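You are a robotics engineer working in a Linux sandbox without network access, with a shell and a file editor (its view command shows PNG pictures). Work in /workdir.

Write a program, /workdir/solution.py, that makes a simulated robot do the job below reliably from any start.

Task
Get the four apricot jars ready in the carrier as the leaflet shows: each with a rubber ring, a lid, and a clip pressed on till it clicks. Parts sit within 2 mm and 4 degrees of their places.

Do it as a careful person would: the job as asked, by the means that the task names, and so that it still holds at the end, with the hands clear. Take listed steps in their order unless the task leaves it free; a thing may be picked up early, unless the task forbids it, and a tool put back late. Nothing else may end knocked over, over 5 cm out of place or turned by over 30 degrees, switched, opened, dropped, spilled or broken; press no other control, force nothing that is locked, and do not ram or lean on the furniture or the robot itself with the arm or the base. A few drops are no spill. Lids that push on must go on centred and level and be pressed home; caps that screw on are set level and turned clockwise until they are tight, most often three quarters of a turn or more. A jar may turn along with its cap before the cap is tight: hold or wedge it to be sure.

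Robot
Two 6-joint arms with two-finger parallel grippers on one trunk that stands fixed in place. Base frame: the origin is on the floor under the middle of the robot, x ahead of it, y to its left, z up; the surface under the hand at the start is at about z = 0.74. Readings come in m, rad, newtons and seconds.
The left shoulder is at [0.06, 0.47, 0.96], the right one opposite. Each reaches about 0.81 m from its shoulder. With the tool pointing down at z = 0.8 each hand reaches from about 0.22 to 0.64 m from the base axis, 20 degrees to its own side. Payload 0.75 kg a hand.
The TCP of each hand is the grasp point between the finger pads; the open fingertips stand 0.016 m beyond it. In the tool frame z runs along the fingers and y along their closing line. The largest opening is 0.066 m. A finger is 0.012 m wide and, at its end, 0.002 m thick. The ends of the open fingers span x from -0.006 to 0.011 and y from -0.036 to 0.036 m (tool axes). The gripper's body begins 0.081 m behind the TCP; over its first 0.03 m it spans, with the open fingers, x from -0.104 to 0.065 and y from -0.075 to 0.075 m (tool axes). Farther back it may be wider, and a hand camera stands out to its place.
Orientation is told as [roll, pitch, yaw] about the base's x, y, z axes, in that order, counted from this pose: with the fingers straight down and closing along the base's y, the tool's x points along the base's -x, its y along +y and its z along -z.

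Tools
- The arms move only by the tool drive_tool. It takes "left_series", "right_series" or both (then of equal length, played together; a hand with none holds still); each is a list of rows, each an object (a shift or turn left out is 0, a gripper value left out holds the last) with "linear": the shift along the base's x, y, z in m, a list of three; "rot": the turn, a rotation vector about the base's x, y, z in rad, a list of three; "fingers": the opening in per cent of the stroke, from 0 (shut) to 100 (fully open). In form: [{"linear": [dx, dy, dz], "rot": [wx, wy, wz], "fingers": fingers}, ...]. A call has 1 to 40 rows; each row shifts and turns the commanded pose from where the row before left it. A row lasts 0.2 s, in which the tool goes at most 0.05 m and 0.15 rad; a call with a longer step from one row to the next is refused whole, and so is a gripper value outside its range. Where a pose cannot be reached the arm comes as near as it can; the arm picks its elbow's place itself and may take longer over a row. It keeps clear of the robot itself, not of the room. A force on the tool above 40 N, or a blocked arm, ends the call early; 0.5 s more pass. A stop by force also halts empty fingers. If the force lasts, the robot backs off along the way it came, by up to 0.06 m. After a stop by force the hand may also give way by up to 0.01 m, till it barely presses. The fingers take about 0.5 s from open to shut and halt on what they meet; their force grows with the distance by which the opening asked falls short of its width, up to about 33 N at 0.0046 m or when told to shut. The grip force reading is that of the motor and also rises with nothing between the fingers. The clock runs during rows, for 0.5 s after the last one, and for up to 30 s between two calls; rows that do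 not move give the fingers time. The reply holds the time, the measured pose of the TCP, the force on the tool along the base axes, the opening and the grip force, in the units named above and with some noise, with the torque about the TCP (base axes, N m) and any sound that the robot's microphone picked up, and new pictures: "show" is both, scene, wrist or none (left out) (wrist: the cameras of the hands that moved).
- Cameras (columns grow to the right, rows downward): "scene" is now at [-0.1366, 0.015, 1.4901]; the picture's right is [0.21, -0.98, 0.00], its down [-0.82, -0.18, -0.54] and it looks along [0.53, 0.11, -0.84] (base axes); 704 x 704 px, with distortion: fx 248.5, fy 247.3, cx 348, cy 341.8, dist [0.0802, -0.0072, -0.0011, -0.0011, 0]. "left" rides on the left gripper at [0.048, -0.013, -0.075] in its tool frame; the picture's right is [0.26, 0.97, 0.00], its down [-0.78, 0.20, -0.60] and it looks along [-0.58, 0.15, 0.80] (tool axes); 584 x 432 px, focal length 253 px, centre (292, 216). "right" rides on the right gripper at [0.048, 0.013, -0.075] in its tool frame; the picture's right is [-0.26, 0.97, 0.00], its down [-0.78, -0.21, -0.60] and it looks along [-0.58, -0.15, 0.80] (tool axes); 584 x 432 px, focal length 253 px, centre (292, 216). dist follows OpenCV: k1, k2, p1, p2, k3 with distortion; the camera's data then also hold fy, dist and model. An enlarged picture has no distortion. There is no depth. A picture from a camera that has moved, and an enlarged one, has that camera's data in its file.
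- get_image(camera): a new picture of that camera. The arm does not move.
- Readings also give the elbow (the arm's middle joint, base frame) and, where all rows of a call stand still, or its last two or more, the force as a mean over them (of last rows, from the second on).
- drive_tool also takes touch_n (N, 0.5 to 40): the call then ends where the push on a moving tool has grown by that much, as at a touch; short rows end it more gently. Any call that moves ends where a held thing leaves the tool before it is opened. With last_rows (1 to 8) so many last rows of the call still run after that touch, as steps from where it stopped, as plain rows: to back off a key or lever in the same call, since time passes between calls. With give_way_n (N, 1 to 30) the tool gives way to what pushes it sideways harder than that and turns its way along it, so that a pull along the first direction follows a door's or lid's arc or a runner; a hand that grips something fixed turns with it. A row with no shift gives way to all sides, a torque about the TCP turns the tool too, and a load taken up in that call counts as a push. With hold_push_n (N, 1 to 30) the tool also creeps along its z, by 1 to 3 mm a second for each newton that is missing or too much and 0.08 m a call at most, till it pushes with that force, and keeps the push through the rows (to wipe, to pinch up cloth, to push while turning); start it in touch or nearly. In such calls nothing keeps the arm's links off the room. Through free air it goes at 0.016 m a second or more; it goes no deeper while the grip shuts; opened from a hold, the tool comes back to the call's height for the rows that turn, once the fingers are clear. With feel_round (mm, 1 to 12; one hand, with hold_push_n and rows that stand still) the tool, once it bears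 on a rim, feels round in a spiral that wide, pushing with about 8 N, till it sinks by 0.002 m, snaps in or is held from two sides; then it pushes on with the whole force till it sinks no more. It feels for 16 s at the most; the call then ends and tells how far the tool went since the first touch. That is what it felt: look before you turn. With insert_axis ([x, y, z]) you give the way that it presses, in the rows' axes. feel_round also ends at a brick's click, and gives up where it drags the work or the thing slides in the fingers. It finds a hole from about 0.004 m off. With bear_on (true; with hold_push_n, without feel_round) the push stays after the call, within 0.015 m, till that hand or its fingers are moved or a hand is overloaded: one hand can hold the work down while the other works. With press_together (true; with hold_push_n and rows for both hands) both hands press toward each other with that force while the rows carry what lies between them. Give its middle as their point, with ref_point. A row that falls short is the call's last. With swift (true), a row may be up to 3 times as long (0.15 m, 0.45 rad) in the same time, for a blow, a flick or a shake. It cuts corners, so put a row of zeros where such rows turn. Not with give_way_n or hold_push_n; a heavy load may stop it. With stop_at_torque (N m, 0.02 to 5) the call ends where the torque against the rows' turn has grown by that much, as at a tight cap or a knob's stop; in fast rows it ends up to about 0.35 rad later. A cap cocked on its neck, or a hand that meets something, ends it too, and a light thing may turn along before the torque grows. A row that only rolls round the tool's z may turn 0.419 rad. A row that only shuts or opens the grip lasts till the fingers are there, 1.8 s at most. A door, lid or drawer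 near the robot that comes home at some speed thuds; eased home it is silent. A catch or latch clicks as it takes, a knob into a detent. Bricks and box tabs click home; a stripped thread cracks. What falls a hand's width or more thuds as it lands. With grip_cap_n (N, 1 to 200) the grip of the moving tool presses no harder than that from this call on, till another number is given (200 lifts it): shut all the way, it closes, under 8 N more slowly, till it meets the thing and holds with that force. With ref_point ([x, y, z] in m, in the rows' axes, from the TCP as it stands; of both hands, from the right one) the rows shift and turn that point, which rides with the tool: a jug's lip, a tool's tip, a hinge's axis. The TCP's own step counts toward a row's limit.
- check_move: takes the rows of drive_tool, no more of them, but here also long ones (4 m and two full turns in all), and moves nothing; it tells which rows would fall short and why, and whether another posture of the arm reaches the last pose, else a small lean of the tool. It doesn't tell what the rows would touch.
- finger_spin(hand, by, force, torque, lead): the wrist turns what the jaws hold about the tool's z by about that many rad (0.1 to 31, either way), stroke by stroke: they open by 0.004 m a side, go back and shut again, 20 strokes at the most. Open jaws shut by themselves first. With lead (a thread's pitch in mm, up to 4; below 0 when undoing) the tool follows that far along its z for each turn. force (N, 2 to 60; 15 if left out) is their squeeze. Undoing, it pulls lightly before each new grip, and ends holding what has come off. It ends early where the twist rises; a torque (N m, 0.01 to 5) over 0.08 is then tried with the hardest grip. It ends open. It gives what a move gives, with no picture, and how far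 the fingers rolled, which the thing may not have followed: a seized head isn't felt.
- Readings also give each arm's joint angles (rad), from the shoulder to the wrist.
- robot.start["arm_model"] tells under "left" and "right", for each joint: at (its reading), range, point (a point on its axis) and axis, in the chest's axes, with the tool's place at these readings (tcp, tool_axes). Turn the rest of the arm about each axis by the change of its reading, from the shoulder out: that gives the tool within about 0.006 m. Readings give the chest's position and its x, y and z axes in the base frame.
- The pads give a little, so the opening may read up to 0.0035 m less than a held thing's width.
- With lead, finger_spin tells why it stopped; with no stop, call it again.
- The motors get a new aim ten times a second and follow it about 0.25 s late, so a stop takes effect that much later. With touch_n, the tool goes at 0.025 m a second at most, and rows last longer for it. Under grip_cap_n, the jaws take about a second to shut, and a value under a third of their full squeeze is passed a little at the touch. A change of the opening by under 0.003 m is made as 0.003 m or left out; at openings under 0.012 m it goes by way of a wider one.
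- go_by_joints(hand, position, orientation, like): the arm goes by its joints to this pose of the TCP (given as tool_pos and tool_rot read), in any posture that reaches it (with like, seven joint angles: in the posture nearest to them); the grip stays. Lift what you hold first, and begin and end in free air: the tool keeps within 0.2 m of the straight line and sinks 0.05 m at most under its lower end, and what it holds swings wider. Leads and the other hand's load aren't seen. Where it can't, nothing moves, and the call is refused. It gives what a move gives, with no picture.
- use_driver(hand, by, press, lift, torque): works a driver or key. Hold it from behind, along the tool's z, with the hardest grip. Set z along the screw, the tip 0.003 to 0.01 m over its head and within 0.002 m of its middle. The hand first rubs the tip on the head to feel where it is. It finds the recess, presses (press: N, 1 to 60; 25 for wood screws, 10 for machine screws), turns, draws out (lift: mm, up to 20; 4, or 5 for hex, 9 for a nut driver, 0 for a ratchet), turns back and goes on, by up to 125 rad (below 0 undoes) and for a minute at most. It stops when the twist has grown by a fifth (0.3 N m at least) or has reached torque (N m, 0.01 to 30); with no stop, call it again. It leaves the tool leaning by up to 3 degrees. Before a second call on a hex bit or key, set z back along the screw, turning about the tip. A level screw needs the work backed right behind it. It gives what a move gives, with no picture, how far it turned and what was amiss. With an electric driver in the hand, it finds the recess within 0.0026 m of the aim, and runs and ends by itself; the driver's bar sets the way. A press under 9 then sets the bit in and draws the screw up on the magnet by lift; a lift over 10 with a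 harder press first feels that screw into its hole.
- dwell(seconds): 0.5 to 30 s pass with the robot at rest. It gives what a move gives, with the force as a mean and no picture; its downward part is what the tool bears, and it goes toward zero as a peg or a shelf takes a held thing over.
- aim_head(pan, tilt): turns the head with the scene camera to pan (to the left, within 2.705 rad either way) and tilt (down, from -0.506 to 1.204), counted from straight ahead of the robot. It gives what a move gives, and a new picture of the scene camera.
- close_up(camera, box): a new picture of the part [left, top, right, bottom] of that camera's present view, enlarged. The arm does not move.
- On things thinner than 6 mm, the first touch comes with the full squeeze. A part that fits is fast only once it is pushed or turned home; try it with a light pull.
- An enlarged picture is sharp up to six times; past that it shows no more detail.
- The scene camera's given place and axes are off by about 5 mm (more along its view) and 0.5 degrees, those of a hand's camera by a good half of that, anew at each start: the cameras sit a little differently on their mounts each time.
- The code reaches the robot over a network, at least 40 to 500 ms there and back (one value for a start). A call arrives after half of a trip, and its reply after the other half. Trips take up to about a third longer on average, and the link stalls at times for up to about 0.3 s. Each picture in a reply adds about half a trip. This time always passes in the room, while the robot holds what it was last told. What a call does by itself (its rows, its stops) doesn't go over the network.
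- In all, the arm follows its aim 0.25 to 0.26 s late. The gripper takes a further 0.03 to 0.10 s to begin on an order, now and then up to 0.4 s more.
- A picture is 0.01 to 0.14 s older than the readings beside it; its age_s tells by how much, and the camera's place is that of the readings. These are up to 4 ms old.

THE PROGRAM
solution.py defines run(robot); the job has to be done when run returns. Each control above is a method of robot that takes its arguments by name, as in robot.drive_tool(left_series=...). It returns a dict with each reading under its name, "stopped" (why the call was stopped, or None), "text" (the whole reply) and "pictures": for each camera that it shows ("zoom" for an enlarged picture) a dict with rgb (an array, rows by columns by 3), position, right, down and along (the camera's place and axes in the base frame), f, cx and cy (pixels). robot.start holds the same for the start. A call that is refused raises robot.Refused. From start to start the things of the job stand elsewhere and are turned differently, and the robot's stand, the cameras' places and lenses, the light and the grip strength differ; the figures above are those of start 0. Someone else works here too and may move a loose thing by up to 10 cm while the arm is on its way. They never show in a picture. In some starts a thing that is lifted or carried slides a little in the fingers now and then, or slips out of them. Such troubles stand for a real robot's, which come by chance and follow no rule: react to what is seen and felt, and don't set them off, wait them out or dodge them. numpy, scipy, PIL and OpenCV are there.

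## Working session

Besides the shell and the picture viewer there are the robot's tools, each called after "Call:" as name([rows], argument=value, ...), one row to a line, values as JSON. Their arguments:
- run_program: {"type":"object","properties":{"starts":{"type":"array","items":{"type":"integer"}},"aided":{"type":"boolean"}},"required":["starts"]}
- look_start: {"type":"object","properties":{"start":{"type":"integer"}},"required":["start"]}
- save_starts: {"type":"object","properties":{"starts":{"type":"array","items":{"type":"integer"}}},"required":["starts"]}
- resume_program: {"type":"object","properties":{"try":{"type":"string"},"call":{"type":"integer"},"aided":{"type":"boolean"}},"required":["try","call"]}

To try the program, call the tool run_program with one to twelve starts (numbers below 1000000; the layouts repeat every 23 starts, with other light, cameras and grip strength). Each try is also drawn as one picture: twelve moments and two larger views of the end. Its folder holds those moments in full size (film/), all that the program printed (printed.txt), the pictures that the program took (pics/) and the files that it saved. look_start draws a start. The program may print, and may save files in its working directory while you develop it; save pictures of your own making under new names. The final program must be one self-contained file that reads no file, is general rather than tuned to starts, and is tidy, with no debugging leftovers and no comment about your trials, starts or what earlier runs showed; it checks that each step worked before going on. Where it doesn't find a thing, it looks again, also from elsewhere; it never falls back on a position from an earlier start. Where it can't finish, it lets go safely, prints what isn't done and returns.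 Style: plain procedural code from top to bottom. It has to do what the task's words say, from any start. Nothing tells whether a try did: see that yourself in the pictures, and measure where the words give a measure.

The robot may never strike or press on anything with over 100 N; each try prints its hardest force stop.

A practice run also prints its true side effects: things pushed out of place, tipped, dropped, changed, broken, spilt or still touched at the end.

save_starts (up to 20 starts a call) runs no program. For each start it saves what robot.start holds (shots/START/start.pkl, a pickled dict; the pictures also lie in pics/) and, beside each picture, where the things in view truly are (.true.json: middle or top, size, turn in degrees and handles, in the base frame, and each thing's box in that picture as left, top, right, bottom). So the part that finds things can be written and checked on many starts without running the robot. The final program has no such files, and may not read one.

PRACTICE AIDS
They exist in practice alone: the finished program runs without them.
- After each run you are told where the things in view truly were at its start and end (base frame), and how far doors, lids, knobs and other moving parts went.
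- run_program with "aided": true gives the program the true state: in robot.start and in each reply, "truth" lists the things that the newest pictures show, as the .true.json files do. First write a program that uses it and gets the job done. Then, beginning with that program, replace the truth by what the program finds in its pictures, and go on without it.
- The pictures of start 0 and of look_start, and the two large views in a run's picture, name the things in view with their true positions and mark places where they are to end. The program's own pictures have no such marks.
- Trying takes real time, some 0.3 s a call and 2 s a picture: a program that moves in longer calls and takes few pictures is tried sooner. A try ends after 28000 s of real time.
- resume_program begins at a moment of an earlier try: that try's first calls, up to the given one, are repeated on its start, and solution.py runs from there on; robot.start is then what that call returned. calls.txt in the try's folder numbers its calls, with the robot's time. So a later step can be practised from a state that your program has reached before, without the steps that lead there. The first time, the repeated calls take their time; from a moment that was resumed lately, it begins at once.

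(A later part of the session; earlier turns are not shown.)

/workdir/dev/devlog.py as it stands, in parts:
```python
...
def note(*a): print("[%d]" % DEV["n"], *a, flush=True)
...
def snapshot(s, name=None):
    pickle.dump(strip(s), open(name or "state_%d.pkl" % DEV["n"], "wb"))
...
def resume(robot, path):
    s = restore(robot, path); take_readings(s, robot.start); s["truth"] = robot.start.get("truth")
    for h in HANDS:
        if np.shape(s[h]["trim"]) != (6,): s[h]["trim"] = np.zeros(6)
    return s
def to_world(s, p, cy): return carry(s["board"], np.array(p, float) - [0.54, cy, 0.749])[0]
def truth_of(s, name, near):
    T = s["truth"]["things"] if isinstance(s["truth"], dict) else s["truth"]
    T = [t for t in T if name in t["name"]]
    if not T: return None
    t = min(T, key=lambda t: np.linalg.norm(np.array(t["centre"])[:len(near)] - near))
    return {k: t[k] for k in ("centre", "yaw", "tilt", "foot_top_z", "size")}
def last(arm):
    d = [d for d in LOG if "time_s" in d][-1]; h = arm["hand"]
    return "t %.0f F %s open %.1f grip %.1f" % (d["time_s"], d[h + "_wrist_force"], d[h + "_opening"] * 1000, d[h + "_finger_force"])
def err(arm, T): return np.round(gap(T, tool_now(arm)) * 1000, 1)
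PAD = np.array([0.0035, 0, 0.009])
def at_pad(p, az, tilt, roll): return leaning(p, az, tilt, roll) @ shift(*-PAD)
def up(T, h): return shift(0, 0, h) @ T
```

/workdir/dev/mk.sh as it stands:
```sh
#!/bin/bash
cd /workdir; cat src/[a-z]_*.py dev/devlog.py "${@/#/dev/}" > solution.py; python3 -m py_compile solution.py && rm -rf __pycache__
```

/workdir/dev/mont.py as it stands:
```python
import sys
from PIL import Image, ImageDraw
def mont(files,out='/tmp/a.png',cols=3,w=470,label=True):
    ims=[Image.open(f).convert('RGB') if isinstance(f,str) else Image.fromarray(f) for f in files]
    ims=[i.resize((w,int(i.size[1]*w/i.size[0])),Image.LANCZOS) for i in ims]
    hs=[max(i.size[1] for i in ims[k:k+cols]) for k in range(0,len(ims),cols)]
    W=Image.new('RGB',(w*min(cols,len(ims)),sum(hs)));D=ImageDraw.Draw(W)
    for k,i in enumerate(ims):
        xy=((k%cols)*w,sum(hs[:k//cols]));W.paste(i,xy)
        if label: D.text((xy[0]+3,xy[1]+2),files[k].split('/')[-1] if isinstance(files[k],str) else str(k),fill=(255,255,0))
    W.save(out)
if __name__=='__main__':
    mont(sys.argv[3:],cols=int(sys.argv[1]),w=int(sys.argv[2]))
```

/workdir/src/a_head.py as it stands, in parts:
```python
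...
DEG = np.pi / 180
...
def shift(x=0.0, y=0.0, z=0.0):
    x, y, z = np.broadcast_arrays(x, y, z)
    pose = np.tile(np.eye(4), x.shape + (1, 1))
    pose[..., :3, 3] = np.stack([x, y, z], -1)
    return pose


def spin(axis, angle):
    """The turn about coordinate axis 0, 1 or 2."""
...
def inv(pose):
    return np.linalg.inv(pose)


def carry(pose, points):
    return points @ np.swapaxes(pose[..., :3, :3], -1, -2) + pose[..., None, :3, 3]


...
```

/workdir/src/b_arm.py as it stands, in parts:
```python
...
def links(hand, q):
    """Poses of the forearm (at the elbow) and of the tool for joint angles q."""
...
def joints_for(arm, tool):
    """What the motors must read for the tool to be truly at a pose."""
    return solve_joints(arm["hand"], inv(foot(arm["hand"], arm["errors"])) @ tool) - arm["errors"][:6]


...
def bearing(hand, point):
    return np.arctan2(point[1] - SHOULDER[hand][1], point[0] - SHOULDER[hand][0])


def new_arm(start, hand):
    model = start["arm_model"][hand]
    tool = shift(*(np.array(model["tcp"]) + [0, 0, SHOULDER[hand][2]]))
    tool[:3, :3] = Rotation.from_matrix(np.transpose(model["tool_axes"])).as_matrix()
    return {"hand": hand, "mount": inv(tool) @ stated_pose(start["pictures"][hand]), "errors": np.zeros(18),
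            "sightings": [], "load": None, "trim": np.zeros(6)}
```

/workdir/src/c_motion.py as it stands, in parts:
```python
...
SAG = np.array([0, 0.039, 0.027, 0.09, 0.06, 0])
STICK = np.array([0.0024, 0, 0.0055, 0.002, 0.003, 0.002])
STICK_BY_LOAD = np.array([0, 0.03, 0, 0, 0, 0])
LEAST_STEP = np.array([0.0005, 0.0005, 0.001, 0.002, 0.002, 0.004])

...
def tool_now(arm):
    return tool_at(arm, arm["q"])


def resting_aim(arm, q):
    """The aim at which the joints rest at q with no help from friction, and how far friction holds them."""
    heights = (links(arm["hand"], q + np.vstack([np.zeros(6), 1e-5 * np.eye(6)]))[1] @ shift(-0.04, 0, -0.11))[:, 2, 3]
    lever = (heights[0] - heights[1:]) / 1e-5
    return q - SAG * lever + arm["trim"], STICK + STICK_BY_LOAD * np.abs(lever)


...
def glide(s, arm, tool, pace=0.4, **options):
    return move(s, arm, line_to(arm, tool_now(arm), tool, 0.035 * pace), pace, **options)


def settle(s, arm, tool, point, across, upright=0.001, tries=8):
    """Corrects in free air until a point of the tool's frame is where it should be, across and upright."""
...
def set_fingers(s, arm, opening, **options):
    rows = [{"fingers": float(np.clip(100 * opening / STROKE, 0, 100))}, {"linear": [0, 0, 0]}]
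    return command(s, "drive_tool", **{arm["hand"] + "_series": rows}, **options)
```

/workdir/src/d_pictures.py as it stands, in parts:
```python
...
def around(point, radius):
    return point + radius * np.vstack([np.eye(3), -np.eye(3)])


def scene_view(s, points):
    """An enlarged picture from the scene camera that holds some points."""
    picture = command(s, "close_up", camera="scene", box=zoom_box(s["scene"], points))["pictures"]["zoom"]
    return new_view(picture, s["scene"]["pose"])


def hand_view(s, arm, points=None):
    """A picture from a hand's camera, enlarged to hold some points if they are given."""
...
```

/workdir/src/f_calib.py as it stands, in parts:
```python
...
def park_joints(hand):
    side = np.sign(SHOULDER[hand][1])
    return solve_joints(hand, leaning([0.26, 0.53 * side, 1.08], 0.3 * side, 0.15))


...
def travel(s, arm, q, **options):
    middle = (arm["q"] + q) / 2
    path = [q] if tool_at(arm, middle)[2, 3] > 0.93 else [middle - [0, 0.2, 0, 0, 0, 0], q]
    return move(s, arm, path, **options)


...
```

```bash
cd /workdir; cat runs/020_start0/printed.txt | head -32;  python3 dev/mont.py 4 480 $(ls runs/020_start0/pics/*.png | grep -v 000_)
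```

```text
[ 0.4672  0.8091  1.3448 -0.0222  0.6565 -0.0307]
[11] [-1.5  0.5 -1.2 -1.7  3.8  3.1]
[12] 0.0545 200 t 207 F [1.4, 0.7, -0.9] open 55.1 grip 0.3
[13] t 209 F [4.1, 2.4, -0.3] open 55.1 grip 0.1 {'centre': [0.573, -0.214, 0.761], 'yaw': -90.0, 'tilt': 0, 'foot_top_z': [0.759, 0.763], 'size': [0.055, 0.055, 0.004]}
[14] {'centre': [0.573, -0.214, 0.761], 'yaw': -90.0, 'tilt': 0, 'foot_top_z': [0.759, 0.763], 'size': [0.055, 0.055, 0.004]}
[18] [-1.  -0.4 -1.8 -1.9  5.4  3.5]
[19] 0.053 200 t 216 F [-1.1, -0.8, -0.6] open 55.4 grip 8.7
[20] t 217 F [1.3, 1.5, -1.3] open 52.9 grip 0.0 {'centre': [0.572, -0.21, 0.761], 'yaw': -92.0, 'tilt': 0, 'foot_top_z': [0.759, 0.763], 'size': [0.055, 0.055, 0.004]}
[21] {'centre': [0.572, -0.21, 0.761], 'yaw': -92.0, 'tilt': 0, 'foot_top_z': [0.759, 0.763], 'size': [0.055, 0.055, 0.004]}
[25] [-1.6 -0.7  0.7 -3.2  5.1  3.4]
[26] STOPPED stopped in row 2 (right hand): the held thing left the tool; the commanded pose is now the measured one
[26] 0.05 200 t 225 F [-0.3, 1.3, 2.8] open 47.9 grip 24.6
[27] t 227 F [4.4, 2.4, -3.7] open 50.0 grip 0.1 {'centre': [0.567, -0.197, 0.761], 'yaw': -83.0, 'tilt': 0, 'foot_top_z': [0.759, 0.763], 'size': [0.055, 0.055, 0.004]}
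[28] {'centre': [0.567, -0.197, 0.761], 'yaw': -83.0, 'tilt': 0, 'foot_top_z': [0.759, 0.763], 'size': [0.055, 0.055, 0.004]}
[32] [  0.1   0.6   0.4  16.3   5.2 -35.6]
[33] 0 1 t 235 F [-0.3, -0.3, -0.3] open 49.3 grip 3.1
[34] STOPPED stopped in row 5 (right hand): the held thing left the tool; the commanded pose is now the measured one
[34] t 238 F [0.5, 1.1, 0.4] open 20.9 grip 0.0 {'centre': [0.567, -0.197, 0.761], 'yaw': -83.0, 'tilt': 0, 'foot_top_z': [0.759, 0.763], 'size': [0.055, 0.055, 0.004]}
[35] {'centre': [0.567, -0.197, 0.761], 'yaw': -83.0, 'tilt': 0, 'foot_top_z': [0.759, 0.763], 'size': [0.055, 0.055, 0.004]}
[39] [ -3.6   1.8   0.4   3.6  15.  -12.1]
[40] 0 3 t 250 F [-2.0, -0.9, -1.1] open 0.0 grip 25.9
[41] t 252 F [3.7, 1.6, -1.5] open 0.0 grip 25.8 {'centre': [0.563, -0.199, 0.756], 'yaw': -77.0, 'tilt': 12, 'foot_top_z': [0.748, 0.765], 'size': [0.055, 0.055, 0.004]}
[42] {'centre': [0.563, -0.199, 0.756], 'yaw': -77.0, 'tilt': 12, 'foot_top_z': [0.748, 0.765], 'size': [0.055, 0.055, 0.004]}
[46] [ 0.  -1.7 -0.8 -2.5  4.   3.7]
[47] 0 10 t 265 F [2.2, 0.7, 0.5] open 51.1 grip 9.0
[48] STOPPED stopped in row 5 (right hand): the held thing left the tool; the commanded pose is now the measured one
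[48] t 267 F [1.3, 0.8, 0.7] open 22.0 grip 0.1 {'centre': [0.569, -0.198, 0.761], 'yaw': -111.0, 'tilt': 0, 'foot_top_z': [0.759, 0.763], 'size': [0.055, 0.055, 0.004]}
[49] {'centre': [0.569, -0.198, 0.761], 'yaw': -111.0, 'tilt': 0, 'foot_top_z': [0.759, 0.763], 'size': [0.055, 0.055, 0.004]}
[53] STOPPED stopped in row 6 (right hand): the force on the tool passed its limit at 40 N (the readings are from after the stop); the commanded pose is now the measured one
[ 0.4158  0.4754  2.1994  1.2173  0.4221 -1.5716]
[66] (0, 0, -5) [-2.6 -1.3 10.3] [ 0.2 -0.5  0.9  5.2 -0.  -6. ] tau [-0.24  3.25  0.61 -0.05 -0.69  0.06] lead [ -0.2   7.7   3.3 -11.2  -3.9   6. ]
[67] (0, 0, -10) [-2.3 -0.2 12.4] [ 0.2 -0.5 -0.2  0.1  0.2 -2. ] tau [-0.43  4.26  1.39 -0.28 -0.82 -0.  ] lead [ -0.2  14.9   8.7 -12.   -7.9   2. ]
```

View /tmp/a.png

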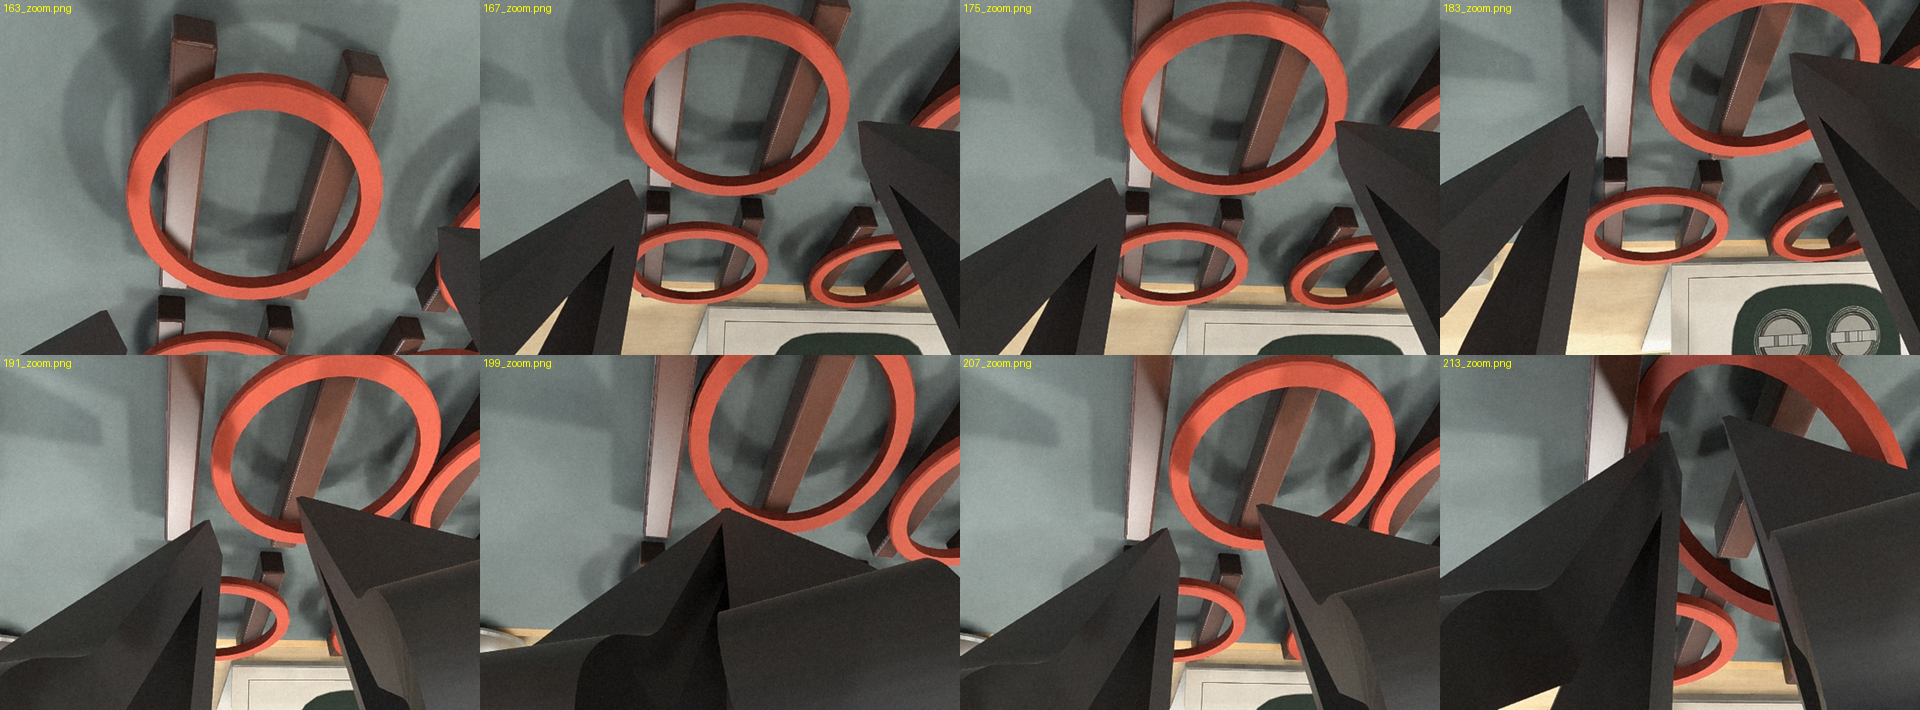

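```bash
cd /workdir; python3 - <<'EOF'
import re
p='/workdir/src/c_motion.py'; t=open(p).read()
t=t.replace('''LEAST_STEP =''','''STIFFNESS = np.array([75, 270, 210, 45, 110, 10])
LEAST_STEP =''')
t=t.replace('''    heights = (links(arm["hand"], q + np.vstack([np.zeros(6), 1e-5 * np.eye(6)]))[1] @ shift(-0.04, 0, -0.11))[:, 2, 3]
    lever = (heights[0] - heights[1:]) / 1e-5
    return q - SAG * lever + arm["trim"], STICK + STICK_BY_LOAD * np.abs(lever)
''','''    tools = links(arm["hand"], q + np.vstack([np.zeros(6), 1e-5 * np.eye(6)]))[1]
    heights = carry(tools, np.array([[-0.04, 0, -0.11], arm["push_at"]]))[..., 2]
    own, outer = (heights[0] - heights[1:]).T / 1e-5
    return q - SAG * own + arm["push"] * outer / STIFFNESS + arm["trim"], STICK + STICK_BY_LOAD * np.abs(own)
''')
open(p,'w').write(t)
p='/workdir/src/b_arm.py'; t=open(p).read()
t=t.replace('"trim": np.zeros(6)}','"trim": np.zeros(6), "push": 0.0, "push_at": np.zeros(3)}')
open(p,'w').write(t)
p='/workdir/dev/devlog.py'; t=open(p).read()
t=t.replace('''        if np.shape(s[h]["trim"])''','''        s[h].setdefault("push", 0.0); s[h].setdefault("push_at", np.zeros(3))
        if np.shape(s[h]["trim"])''')
open(p,'w').write(t)
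EOF
cat > dev/x4.py <<'EOF'
def experiment(robot):
    s = resume(robot, "/workdir/runs/019_start0/state_56.pkl"); cy = 0.025
    W = lambda p: to_world(s, p, cy)
    arm = s["right"]
    ring = W([0.573, -0.215, 0.761])
    T = at_pad(ring - 0.0015 * Z * 0 + 0.002 * Z, 0, 20 * DEG, 0)
    print(joints_for(arm, T))
    travel(s, arm, joints_for(arm, up(T, 0.1)))
    glide(s, arm, up(T, 0.03)); settle(s, arm, up(T, 0.03), PAD, 0.0006, 0.002)
    for op, cap in ((0.053, 200), (0.051, 200), (0, 1), (0, 3), (0, 10), (0, 200)):
        glide(s, arm, T); settle(s, arm, T, PAD, 0.001, 0.001); note(err(arm, T))
        set_fingers(s, arm, op, grip_cap_n=cap); note(op, cap, last(arm))
        hand_view(s, arm, around(ring, 0.036))
        r = glide(s, arm, up(T, 0.02)); note(last(arm))
        hand_view(s, arm, around(ring + 0.02 * Z, 0.036)); t = truth_of(s, "ring", ring + 0.02 * Z); note(t)
        if t["centre"][2] < 0.77: break
        glide(s, arm, T); set_fingers(s, arm, 0.066)
        glide(s, arm, up(T, 0.01))
EOF
bash dev/mk.sh x4.py
```

```text
(no output)
```

Call:
resume_program(try="019_start0", call=123, aided=true)

```text
start 0: the program ran to its end; ended at 211 s after 15 calls; force stops 0; side effects: none; picture: runs/021_start0/film.png
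truly, at the start (base frame, m): jar carrier middle [0.54, 0.025, 0.764], turned -90.0 degrees; apricot jar middle [0.615, 0.225, 0.798], turned -90.0 degrees; rubber ring middle [0.645, -0.14, 0.761], turned -90.0 degrees; tin lid middle [0.694, -0.31, 0.752], turned 29.0 degrees; apricot jar middle [0.622, 0.484, 0.768], turned -4.0 degrees; rubber ring middle [0.645, -0.215, 0.761], turned -90.0 degrees; tin lid middle [0.573, -0.305, 0.754], turned -90.0 degrees; apricot jar middle [0.525, 0.225, 0.798], turned -90.0 degrees; rubber ring middle [0.573, -0.14, 0.761], turned -90.0 degrees; tin lid middle [0.497, -0.305, 0.754], turned -90.0 degrees; apricot jar middle [0.521, 0.347, 0.798], turned -167.0 degrees; rubber ring middle [0.573, -0.215, 0.761], turned -90.0 degrees; tin lid middle [0.497, -0.225, 0.754], turned -90.0 degrees; spring clip middle [0.42, 0.176, 0.753], turned -91.0 degrees; spring clip middle [0.455, 0.26, 0.767], turned -90.0 degrees; spring clip middle [0.439, 0.385, 0.755], turned -113.0 degrees
truly, at the end (base frame, m): jar carrier middle [0.54, 0.025, 0.764], turned -90.0 degrees; apricot jar middle [0.615, 0.225, 0.798], turned -90.0 degrees; rubber ring middle [0.645, -0.14, 0.761], turned -90.0 degrees; tin lid middle [0.694, -0.31, 0.752], turned 29.0 degrees; apricot jar middle [0.622, 0.484, 0.768], turned -4.0 degrees; rubber ring middle [0.645, -0.215, 0.761], turned -90.0 degrees; tin lid middle [0.573, -0.305, 0.754], turned -90.0 degrees; apricot jar middle [0.496, -0.021, 0.806], turned -111.0 degrees; rubber ring middle [0.573, -0.14, 0.761], turned -90.0 degrees; tin lid middle [0.497, -0.305, 0.754], turned -90.0 degrees; apricot jar middle [0.521, 0.347, 0.798], turned -167.0 degrees; rubber ring middle [0.574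, -0.215, 0.761], turned -88.0 degrees; tin lid middle [0.497, -0.225, 0.754], turned -90.0 degrees; spring clip middle [0.42, 0.176, 0.753], turned -91.0 degrees; spring clip middle [0.455, 0.26, 0.767], turned -90.0 degrees; spring clip middle [0.439, 0.385, 0.755], turned -113.0 degrees
[ 0.5264  0.8308  1.2951 -0.2821  0.7448  0.6622]
[11] [ 0.9  0.2  0.   1.6 -2.  -2.5]
[12] 0.053 200 t 209 F [2.5, 1.4, -1.4] open 53.3 grip 0.8
[14] t 211 F [0.4, 0.0, -1.3] open 52.9 grip 0.1
[15] {'centre': [0.574, -0.215, 0.761], 'yaw': -88.0, 'tilt': 0, 'foot_top_z': [0.759, 0.763], 'size': [0.055, 0.055, 0.004]}
calls 15 pictures 2 real 18 s cpu 0 s
```

```bash
cd /workdir; cat runs/021_start0/printed.txt | head -32;  python3 dev/mont.py 4 480 $(ls runs/021_start0/pics/*.png | grep -v 000_)
```

```text
[ 0.5264  0.8308  1.2951 -0.2821  0.7448  0.6622]
[11] [ 0.9  0.2  0.   1.6 -2.  -2.5]
[12] 0.053 200 t 209 F [2.5, 1.4, -1.4] open 53.3 grip 0.8
[14] t 211 F [0.4, 0.0, -1.3] open 52.9 grip 0.1
[15] {'centre': [0.574, -0.215, 0.761], 'yaw': -88.0, 'tilt': 0, 'foot_top_z': [0.759, 0.763], 'size': [0.055, 0.055, 0.004]}
calls 15 pictures 2 real 18 s cpu 0 s
```

View /tmp/a.png

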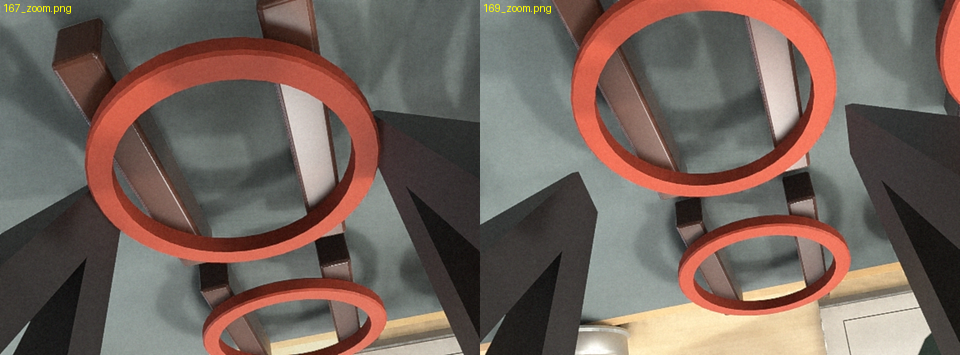

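```bash
cd /workdir; sed -i 's/for op, cap in .*/for op, cap in ((0.052, 200), (0.051, 200), (0.049, 200), (0, 1), (0, 3), (0, 10)):/; s/        if t\["centre"\]\[2\] < 0.77: break//' dev/x4.py; bash dev/mk.sh x4.py
```

```text
(no output)
```

Call:
resume_program(try="019_start0", call=123, aided=true)

```text
start 0: the program ran to its end; ended at 304 s after 83 calls; force stops 0; side effects: bottling board is still touched; picture: runs/022_start0/film.png
truly, at the start (base frame, m): jar carrier middle [0.54, 0.025, 0.764], turned -90.0 degrees; apricot jar middle [0.615, 0.225, 0.798], turned -90.0 degrees; rubber ring middle [0.645, -0.14, 0.761], turned -90.0 degrees; tin lid middle [0.694, -0.31, 0.752], turned 29.0 degrees; apricot jar middle [0.622, 0.484, 0.768], turned -4.0 degrees; rubber ring middle [0.645, -0.215, 0.761], turned -90.0 degrees; tin lid middle [0.573, -0.305, 0.754], turned -90.0 degrees; apricot jar middle [0.525, 0.225, 0.798], turned -90.0 degrees; rubber ring middle [0.573, -0.14, 0.761], turned -90.0 degrees; tin lid middle [0.497, -0.305, 0.754], turned -90.0 degrees; apricot jar middle [0.521, 0.347, 0.798], turned -167.0 degrees; rubber ring middle [0.573, -0.215, 0.761], turned -90.0 degrees; tin lid middle [0.497, -0.225, 0.754], turned -90.0 degrees; spring clip middle [0.42, 0.176, 0.753], turned -91.0 degrees; spring clip middle [0.455, 0.26, 0.767], turned -90.0 degrees; spring clip middle [0.439, 0.385, 0.755], turned -113.0 degrees
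truly, at the end (base frame, m): jar carrier middle [0.539, 0.025, 0.764], turned -90.0 degrees; apricot jar middle [0.615, 0.225, 0.798], turned -90.0 degrees; rubber ring middle [0.644, -0.14, 0.761], turned -90.0 degrees; tin lid middle [0.694, -0.31, 0.752], turned 30.0 degrees; apricot jar middle [0.622, 0.484, 0.768], turned -4.0 degrees; rubber ring middle [0.643, -0.215, 0.761], turned -90.0 degrees; tin lid middle [0.571, -0.305, 0.754], turned -90.0 degrees; apricot jar middle [0.495, -0.021, 0.806], turned -111.0 degrees; rubber ring middle [0.572, -0.14, 0.761], turned -90.0 degrees; tin lid middle [0.495, -0.305, 0.754], turned -90.0 degrees; apricot jar middle [0.521, 0.347, 0.798], turned -167.0 degrees; rubber ring middle [0.579, -0.214, 0.761], turned -75.0 degrees; tin lid middle [0.495, -0.225, 0.754], turned -90.0 degrees; spring clip middle [0.419, 0.176, 0.753], turned -91.0 degrees; spring clip middle [0.455, 0.26, 0.767], turned -90.0 degrees; spring clip middle [0.439, 0.386, 0.755], turned -113.0 degrees
[ 0.5264  0.8308  1.2951 -0.2821  0.7448  0.6622]
[11] [-0.5 -0.8 -1.  -2.   4.8 -3.3]
[12] 0.052 200 t 208 F [6.0, 3.5, -0.6] open 52.2 grip 1.5
[14] t 210 F [0.0, -0.2, -0.9] open 51.8 grip 0.1
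[15] {'centre': [0.575, -0.215, 0.761], 'yaw': -85.0, 'tilt': 0, 'foot_top_z': [0.759, 0.763], 'size': [0.055, 0.055, 0.004]}
[21] [-0.1 -0.3  0.6 -1.  -1.5 -3. ]
[22] 0.051 200 t 220 F [1.9, 0.5, -0.7] open 50.0 grip 0.1
[24] t 222 F [-0.2, 0.5, -0.7] open 49.7 grip 0.1
[25] {'centre': [0.578, -0.215, 0.761], 'yaw': -80.0, 'tilt': 0, 'foot_top_z': [0.759, 0.763], 'size': [0.055, 0.055, 0.004]}
[30] [ 0.6  0.1 -0.4  2.5 -2.5 -5.7]
[31] 0.049 200 t 229 F [-0.9, -1.2, -0.2] open 49.0 grip 0.1
[33] t 231 F [5.3, 2.8, -0.2] open 49.0 grip 0.1
[34] {'centre': [0.581, -0.215, 0.761], 'yaw': -74.0, 'tilt': 0, 'foot_top_z': [0.759, 0.763], 'size': [0.055, 0.055, 0.004]}
[44] [-0.3  0.1 -0.1  2.1  1.7 -2.6]
[45] 0 1 t 246 F [1.5, 1.1, 0.6] open 40.3 grip 2.0
[47] STOPPED stopped in row 5 (right hand): the held thing left the tool; the commanded pose is now the measured one
[47] t 248 F [1.9, 1.7, -1.3] open 32.4 grip 0.1
[48] {'centre': [0.581, -0.214, 0.761], 'yaw': -75.0, 'tilt': 0, 'foot_top_z': [0.759, 0.763], 'size': [0.055, 0.055, 0.004]}
[60] [-1.1 -0.3 -0.2 -2.2  3.9  0.3]
[61] 0 3 t 270 F [1.8, 1.6, -0.4] open 0.0 grip 3.1
[63] t 271 F [-0.6, 0.1, -1.3] open 0.0 grip 2.6
[64] {'centre': [0.58, -0.214, 0.761], 'yaw': -75.0, 'tilt': 0, 'foot_top_z': [0.759, 0.763], 'size': [0.055, 0.055, 0.004]}
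[76] [ 1.  -0.7  1.3  1.8 -1.8 -1.6]
[77] 0 10 t 293 F [0.3, 0.6, 0.0] open 0.0 grip 25.8
[79] t 295 F [5.0, 1.8, -1.2] open 0.0 grip 25.7
[80] {'centre': [0.579, -0.214, 0.761], 'yaw': -75.0, 'tilt': 0, 'foot_top_z': [0.759, 0.763], 'size': [0.055, 0.055, 0.004]}
calls 83 pictures 12 real 203 s cpu 1 s
```

```bash
cd /workdir; cat runs/022_start0/printed.txt | head -8;  python3 dev/mont.py 4 480 $(ls runs/022_start0/pics/*.png | grep -v 000_)
```

```text
[ 0.5264  0.8308  1.2951 -0.2821  0.7448  0.6622]
[11] [-0.5 -0.8 -1.  -2.   4.8 -3.3]
[12] 0.052 200 t 208 F [6.0, 3.5, -0.6] open 52.2 grip 1.5
[14] t 210 F [0.0, -0.2, -0.9] open 51.8 grip 0.1
[15] {'centre': [0.575, -0.215, 0.761], 'yaw': -85.0, 'tilt': 0, 'foot_top_z': [0.759, 0.763], 'size': [0.055, 0.055, 0.004]}
[21] [-0.1 -0.3  0.6 -1.  -1.5 -3. ]
[22] 0.051 200 t 220 F [1.9, 0.5, -0.7] open 50.0 grip 0.1
[24] t 222 F [-0.2, 0.5, -0.7] open 49.7 grip 0.1
```

View /tmp/a.png

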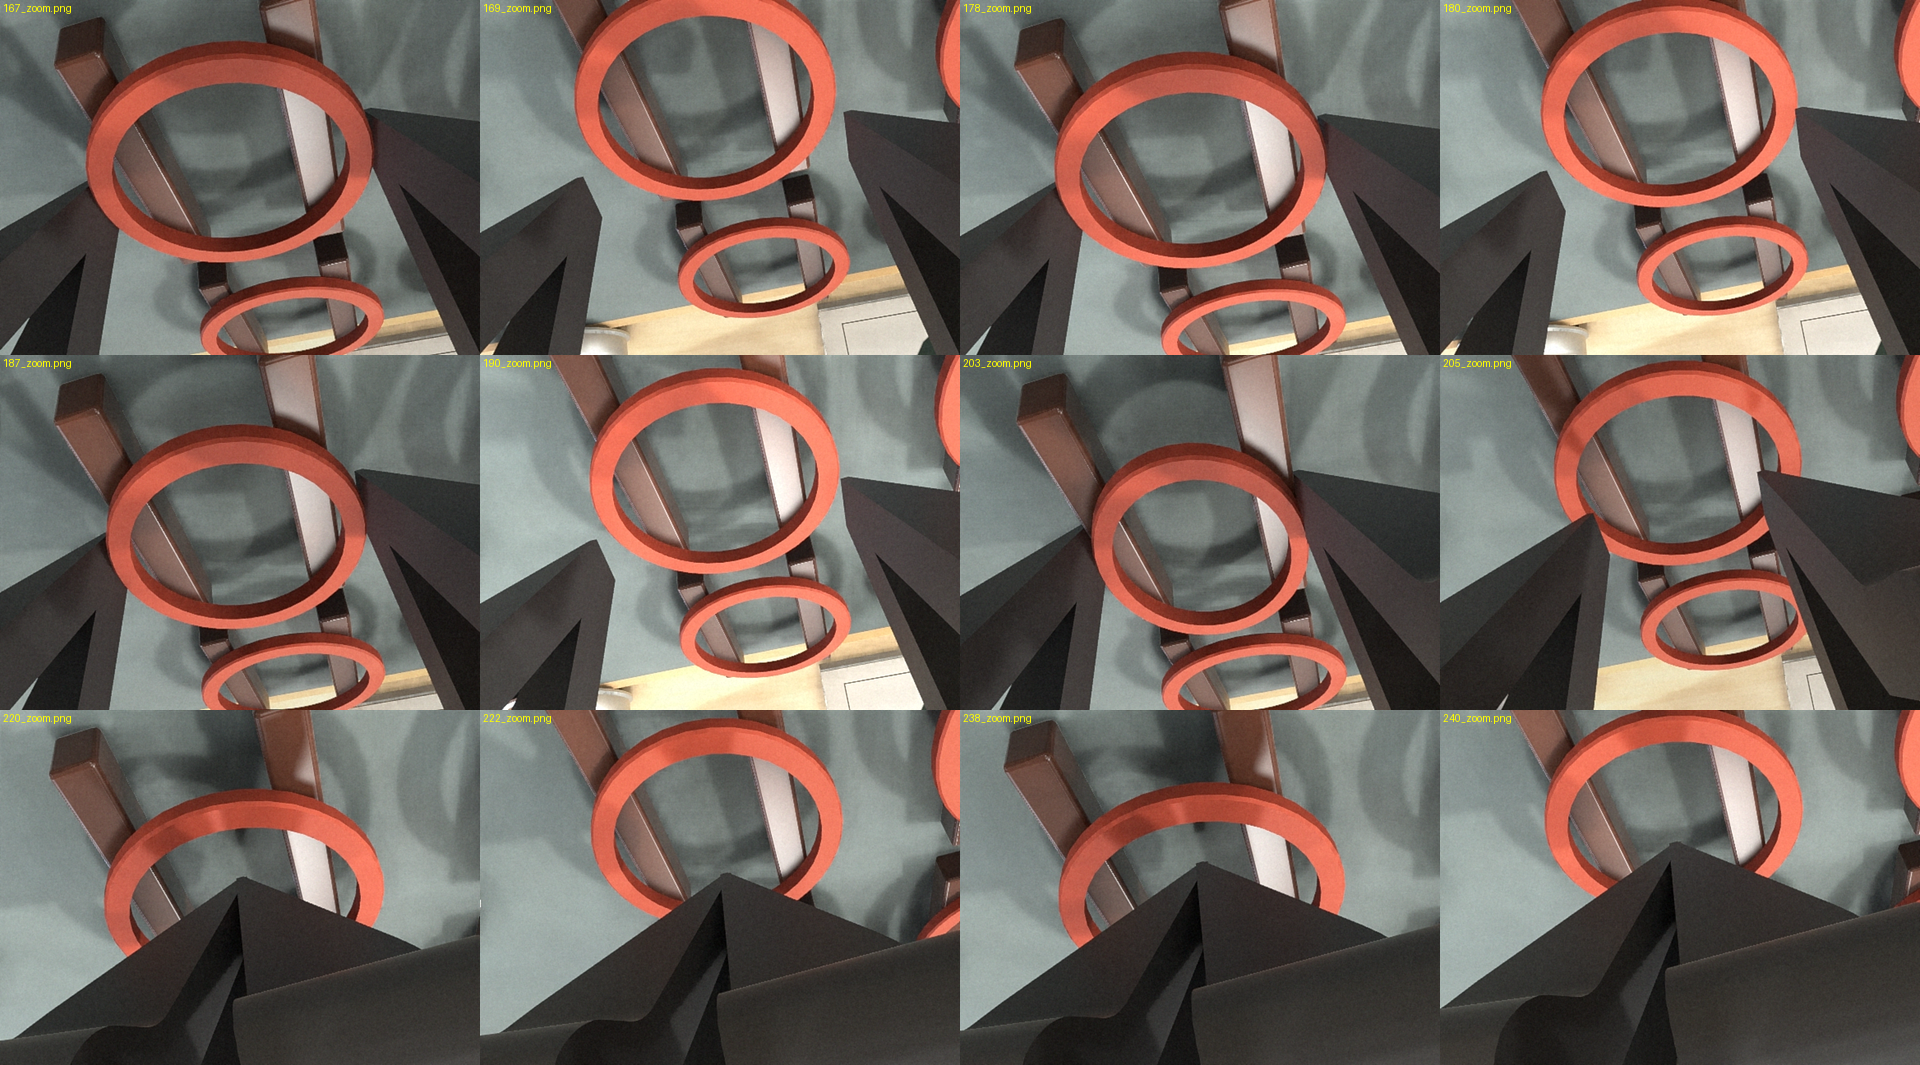

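```bash
cd /workdir; cat > dev/x4.py <<'EOF'
def lowest(T, op=0.0):
    return carry(T, np.array([[-0.0015, 0, 0.0158], [0.009, 0, 0.0158]]))[:, 2].min()
def experiment(robot):
    s = resume(robot, "/workdir/runs/019_start0/state_56.pkl"); cy = 0.025
    W = lambda p: to_world(s, p, cy)
    arm = s["right"]
    ring = W([0.573, -0.215, 0.761]); R = shift(*ring) @ spin(2, bearing("right", ring))
    T = at_pad(carry(R, -0.025 * Y)[0], bearing("right", ring), 22 * DEG, 0)
    T = up(T, ring[2] - 0.0018 - lowest(T))
    print(joints_for(arm, T))
    travel(s, arm, joints_for(arm, up(T, 0.1)))
    glide(s, arm, up(T, 0.012), fingers=0.016); settle(s, arm, up(T, 0.012), PAD, 0.0005, 0.002)
    hand_view(s, arm, around(ring, 0.036))
    glide(s, arm, T); note(err(arm, T))
    set_fingers(s, arm, 0, grip_cap_n=200); note(last(arm))
    hand_view(s, arm, around(ring, 0.036))
    hold = inv(tool_now(arm)) @ R
    glide(s, arm, up(T, 0.12)); note(last(arm))
    hand_view(s, arm, around(ring + 0.12 * Z, 0.036)); note(truth_of(s, "ring", ring + 0.12 * Z))
    jar = W([0.496, -0.021, 0.757]); az = bearing("right", jar)
    def ring_at(h, u, th): return shift(*jar + (0.098 + h) * Z) @ spin(2, az) @ shift(0, u - 0.025, 0) @ spin(0, -th) @ shift(0, 0.025, 0.002) @ inv(hold)
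    G = ring_at(0.015, 0.002, 8 * DEG); print(joints_for(arm, G))
    glide(s, arm, up(G, 0.02), pace=0.7); glide(s, arm, G); settle(s, arm, G, hold[:3, 3], 0.0005)
    hand_view(s, arm, around(jar + 0.1 * Z, 0.036)); note(truth_of(s, "ring", jar + 0.1 * Z)); scene_view(s, around(jar + 0.1 * Z, 0.036))
    for h, u in ((0.006, 0.001), (0.0015, -0.0003)):
        G = ring_at(h, u, 8 * DEG); glide(s, arm, G, free=False); note(err(arm, G), last(arm))
    hand_view(s, arm, around(jar + 0.1 * Z, 0.036)); note(truth_of(s, "ring", jar + 0.1 * Z))
    set_fingers(s, arm, 0.014)
    hand_view(s, arm, around(jar + 0.1 * Z, 0.036)); note(truth_of(s, "ring", jar + 0.1 * Z))
    glide(s, arm, up(G, 0.04), fingers=0.014); set_fingers(s, arm, 0.066)
    hand_view(s, arm, around(jar + 0.1 * Z, 0.036)); note(truth_of(s, "ring", jar + 0.1 * Z), truth_of(s, "apricot", jar))
    snapshot(s)
    # lid
    lid = W([0.497, -0.225, 0.749]); Ld = shift(*lid) @ spin(2, bearing("right", lid))
    T = at_pad(lid, bearing("right", lid), 22 * DEG, 0) ; T = T @ shift(0, 0, -0.003); T = up(T, lid[2] + 0.0025 - lowest(T))
    glide(s, arm, up(T, 0.13), pace=0.7); glide(s, arm, up(T, 0.02)); settle(s, arm, up(T, 0.02), PAD, 0.0005, 0.002)
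    hand_view(s, arm, around(lid, 0.036))
    glide(s, arm, T); note(err(arm, T))
    set_fingers(s, arm, 0); note(last(arm))
    hand_view(s, arm, around(lid, 0.036))
    hold = inv(tool_now(arm)) @ Ld
    glide(s, arm, up(T, 0.13)); note(last(arm))
    hand_view(s, arm, around(lid + 0.13 * Z, 0.036)); note(truth_of(s, "lid", lid + 0.13 * Z))
    G = shift(*jar + 0.092 * Z) @ spin(2, az) @ inv(hold)
    glide(s, arm, up(G, 0.03), pace=0.7); glide(s, arm, up(G, 0.01)); settle(s, arm, up(G, 0.01), hold[:3, 3], 0.0005)
    hand_view(s, arm, around(jar + 0.1 * Z, 0.036)); note(truth_of(s, "lid", jar + 0.1 * Z))
    for h in (0.003, 0.0, -0.002):
        glide(s, arm, up(G, h), free=False); note(h, err(arm, G), last(arm))
    set_fingers(s, arm, 0.066)
    glide(s, arm, up(G, 0.04))
    hand_view(s, arm, around(jar + 0.1 * Z, 0.036)); note(truth_of(s, "lid", jar + 0.1 * Z), truth_of(s, "apricot", jar)); scene_view(s, around(jar + 0.1 * Z, 0.036))
    travel(s, arm, park_joints("right"))
    snapshot(s)
EOF
bash dev/mk.sh x4.py
```

```text
(no output)
```

Call:
resume_program(try="019_start0", call=123, aided=true)

```text
start 0: the program ran to its end; ended at 267 s after 58 calls; force stops 0; side effects: none; picture: runs/023_start0/film.png
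truly, at the start (base frame, m): jar carrier middle [0.54, 0.025, 0.764], turned -90.0 degrees; apricot jar middle [0.615, 0.225, 0.798], turned -90.0 degrees; rubber ring middle [0.645, -0.14, 0.761], turned -90.0 degrees; tin lid middle [0.694, -0.31, 0.752], turned 29.0 degrees; apricot jar middle [0.622, 0.484, 0.768], turned -4.0 degrees; rubber ring middle [0.645, -0.215, 0.761], turned -90.0 degrees; tin lid middle [0.573, -0.305, 0.754], turned -90.0 degrees; apricot jar middle [0.525, 0.225, 0.798], turned -90.0 degrees; rubber ring middle [0.573, -0.14, 0.761], turned -90.0 degrees; tin lid middle [0.497, -0.305, 0.754], turned -90.0 degrees; apricot jar middle [0.521, 0.347, 0.798], turned -167.0 degrees; rubber ring middle [0.573, -0.215, 0.761], turned -90.0 degrees; tin lid middle [0.497, -0.225, 0.754], turned -90.0 degrees; spring clip middle [0.42, 0.176, 0.753], turned -91.0 degrees; spring clip middle [0.455, 0.26, 0.767], turned -90.0 degrees; spring clip middle [0.439, 0.385, 0.755], turned -113.0 degrees
truly, at the end (base frame, m): jar carrier middle [0.54, 0.025, 0.764], turned -90.0 degrees; apricot jar middle [0.615, 0.225, 0.798], turned -90.0 degrees; rubber ring middle [0.645, -0.14, 0.761], turned -90.0 degrees; tin lid middle [0.694, -0.31, 0.752], turned 29.0 degrees; apricot jar middle [0.622, 0.484, 0.768], turned -4.0 degrees; rubber ring middle [0.645, -0.215, 0.761], turned -90.0 degrees; tin lid middle [0.573, -0.305, 0.754], turned -90.0 degrees; apricot jar middle [0.496, -0.02, 0.806], turned -112.0 degrees; rubber ring middle [0.573, -0.14, 0.761], turned -90.0 degrees; tin lid middle [0.497, -0.305, 0.754], turned -90.0 degrees; apricot jar middle [0.521, 0.347, 0.798], turned -167.0 degrees; rubber ring middle [0.496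, -0.021, 0.847], turned -72.0 degrees; tin lid middle [0.497, -0.02, 0.854], turned -74.0 degrees; spring clip middle [0.42, 0.176, 0.753], turned -91.0 degrees; spring clip middle [0.455, 0.26, 0.767], turned -90.0 degrees; spring clip middle [0.439, 0.385, 0.755], turned -113.0 degrees
[ 0.4174  0.7838  1.3815  0.0112  0.6108 -0.1046]
[7] [-0.3 -0.  -0.   1.3 -0.   3.5]
[8] t 202 F [-3.5, -1.3, -0.1] open 4.0 grip 32.8
[10] t 205 F [-2.9, -1.0, -1.7] open 4.0 grip 33.5
[11] {'centre': [0.573, -0.215, 0.88], 'yaw': -91.0, 'tilt': 0, 'foot_top_z': [0.878, 0.882], 'size': [0.055, 0.055, 0.004]}
[ 0.8131  0.8148  0.9285 -0.1778  1.0359  0.0043]
[20] {'centre': [0.495, -0.019, 0.869], 'yaw': -71.0, 'tilt': 8, 'foot_top_z': [0.862, 0.876], 'size': [0.055, 0.055, 0.004]}
[22] [-0.2 -0.7 -1.2 -0.9  4.6 -0.9] t 219 F [-1.8, -1.5, -2.1] open 3.6 grip 33.4
[23] [-0.6 -0.2  0.2 -1.   3.1 -1.6] t 221 F [-2.4, -1.9, -1.3] open 4.0 grip 33.1
[24] {'centre': [0.496, -0.021, 0.856], 'yaw': -71.0, 'tilt': 7, 'foot_top_z': [0.85, 0.862], 'size': [0.055, 0.055, 0.004]}
[26] {'centre': [0.497, -0.022, 0.847], 'yaw': -71.0, 'tilt': 0, 'foot_top_z': [0.845, 0.849], 'size': [0.055, 0.055, 0.004]}
[29] {'centre': [0.497, -0.022, 0.847], 'yaw': -71.0, 'tilt': 0, 'foot_top_z': [0.845, 0.849], 'size': [0.055, 0.055, 0.004]} {'centre': [0.496, -0.021, 0.806], 'yaw': -111.0, 'tilt': 0, 'foot_top_z': [0.757, 0.855], 'size': [0.058, 0.058, 0.098]}
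[38] [-0.2  1.4  0.2  4.6 -0.7  6. ]
[39] t 241 F [2.2, 1.2, 0.2] open 52.6 grip 32.6
[41] t 244 F [-1.3, 0.1, -1.5] open 52.6 grip 33.2
[42] {'centre': [0.497, -0.225, 0.885], 'yaw': -90.0, 'tilt': 0, 'foot_top_z': [0.879, 0.89], 'size': [0.054, 0.054, 0.011]}
[50] {'centre': [0.497, -0.021, 0.865], 'yaw': -74.0, 'tilt': 0, 'foot_top_z': [0.86, 0.871], 'size': [0.054, 0.054, 0.011]}
[51] 0.003 [0.2 0.1 2.8 1.2 0.  1.5] t 257 F [6.4, 6.0, 1.1] open 52.6 grip 32.8
[52] 0.0 [-0.1  0.  -0.1 -0.1  1.3  1.7] t 258 F [3.9, 4.5, -0.5] open 52.6 grip 33.3
[53] -0.002 [ 0.7  0.8  0.1  4.2 -2.8  1.7] t 260 F [4.4, 4.4, 0.8] open 52.6 grip 32.9
[56] {'centre': [0.497, -0.02, 0.854], 'yaw': -74.0, 'tilt': 0, 'foot_top_z': [0.849, 0.86], 'size': [0.054, 0.054, 0.011]} {'centre': [0.496, -0.02, 0.806], 'yaw': -112.0, 'tilt': 0, 'foot_top_z': [0.757, 0.855], 'size': [0.058, 0.058, 0.098]}
calls 58 pictures 14 real 82 s cpu 1 s
```

```bash
cd /workdir; cat runs/023_start0/printed.txt | head -14; ls runs/023_start0/*.pkl; python3 dev/mont.py 4 480 $(ls runs/023_start0/pics/*.png | grep -v 000_)
```

```text
[ 0.4174  0.7838  1.3815  0.0112  0.6108 -0.1046]
[7] [-0.3 -0.  -0.   1.3 -0.   3.5]
[8] t 202 F [-3.5, -1.3, -0.1] open 4.0 grip 32.8
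[10] t 205 F [-2.9, -1.0, -1.7] open 4.0 grip 33.5
[11] {'centre': [0.573, -0.215, 0.88], 'yaw': -91.0, 'tilt': 0, 'foot_top_z': [0.878, 0.882], 'size': [0.055, 0.055, 0.004]}
[ 0.8131  0.8148  0.9285 -0.1778  1.0359  0.0043]
[20] {'centre': [0.495, -0.019, 0.869], 'yaw': -71.0, 'tilt': 8, 'foot_top_z': [0.862, 0.876], 'size': [0.055, 0.055, 0.004]}
[22] [-0.2 -0.7 -1.2 -0.9  4.6 -0.9] t 219 F [-1.8, -1.5, -2.1] open 3.6 grip 33.4
[23] [-0.6 -0.2  0.2 -1.   3.1 -1.6] t 221 F [-2.4, -1.9, -1.3] open 4.0 grip 33.1
[24] {'centre': [0.496, -0.021, 0.856], 'yaw': -71.0, 'tilt': 7, 'foot_top_z': [0.85, 0.862], 'size': [0.055, 0.055, 0.004]}
[26] {'centre': [0.497, -0.022, 0.847], 'yaw': -71.0, 'tilt': 0, 'foot_top_z': [0.845, 0.849], 'size': [0.055, 0.055, 0.004]}
[29] {'centre': [0.497, -0.022, 0.847], 'yaw': -71.0, 'tilt': 0, 'foot_top_z': [0.845, 0.849], 'size': [0.055, 0.055, 0.004]} {'centre': [0.496, -0.021, 0.806], 'yaw': -111.0, 'tilt': 0, 'foot_top_z': [0.757, 0.855], 'size': [0.058, 0.058, 0.098]}
[38] [-0.2  1.4  0.2  4.6 -0.7  6. ]
[39] t 241 F [2.2, 1.2, 0.2] open 52.6 grip 32.6
runs/023_start0/log.pkl
runs/023_start0/state_29.pkl
runs/023_start0/state_58.pkl
runs/023_start0/views.pkl
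```

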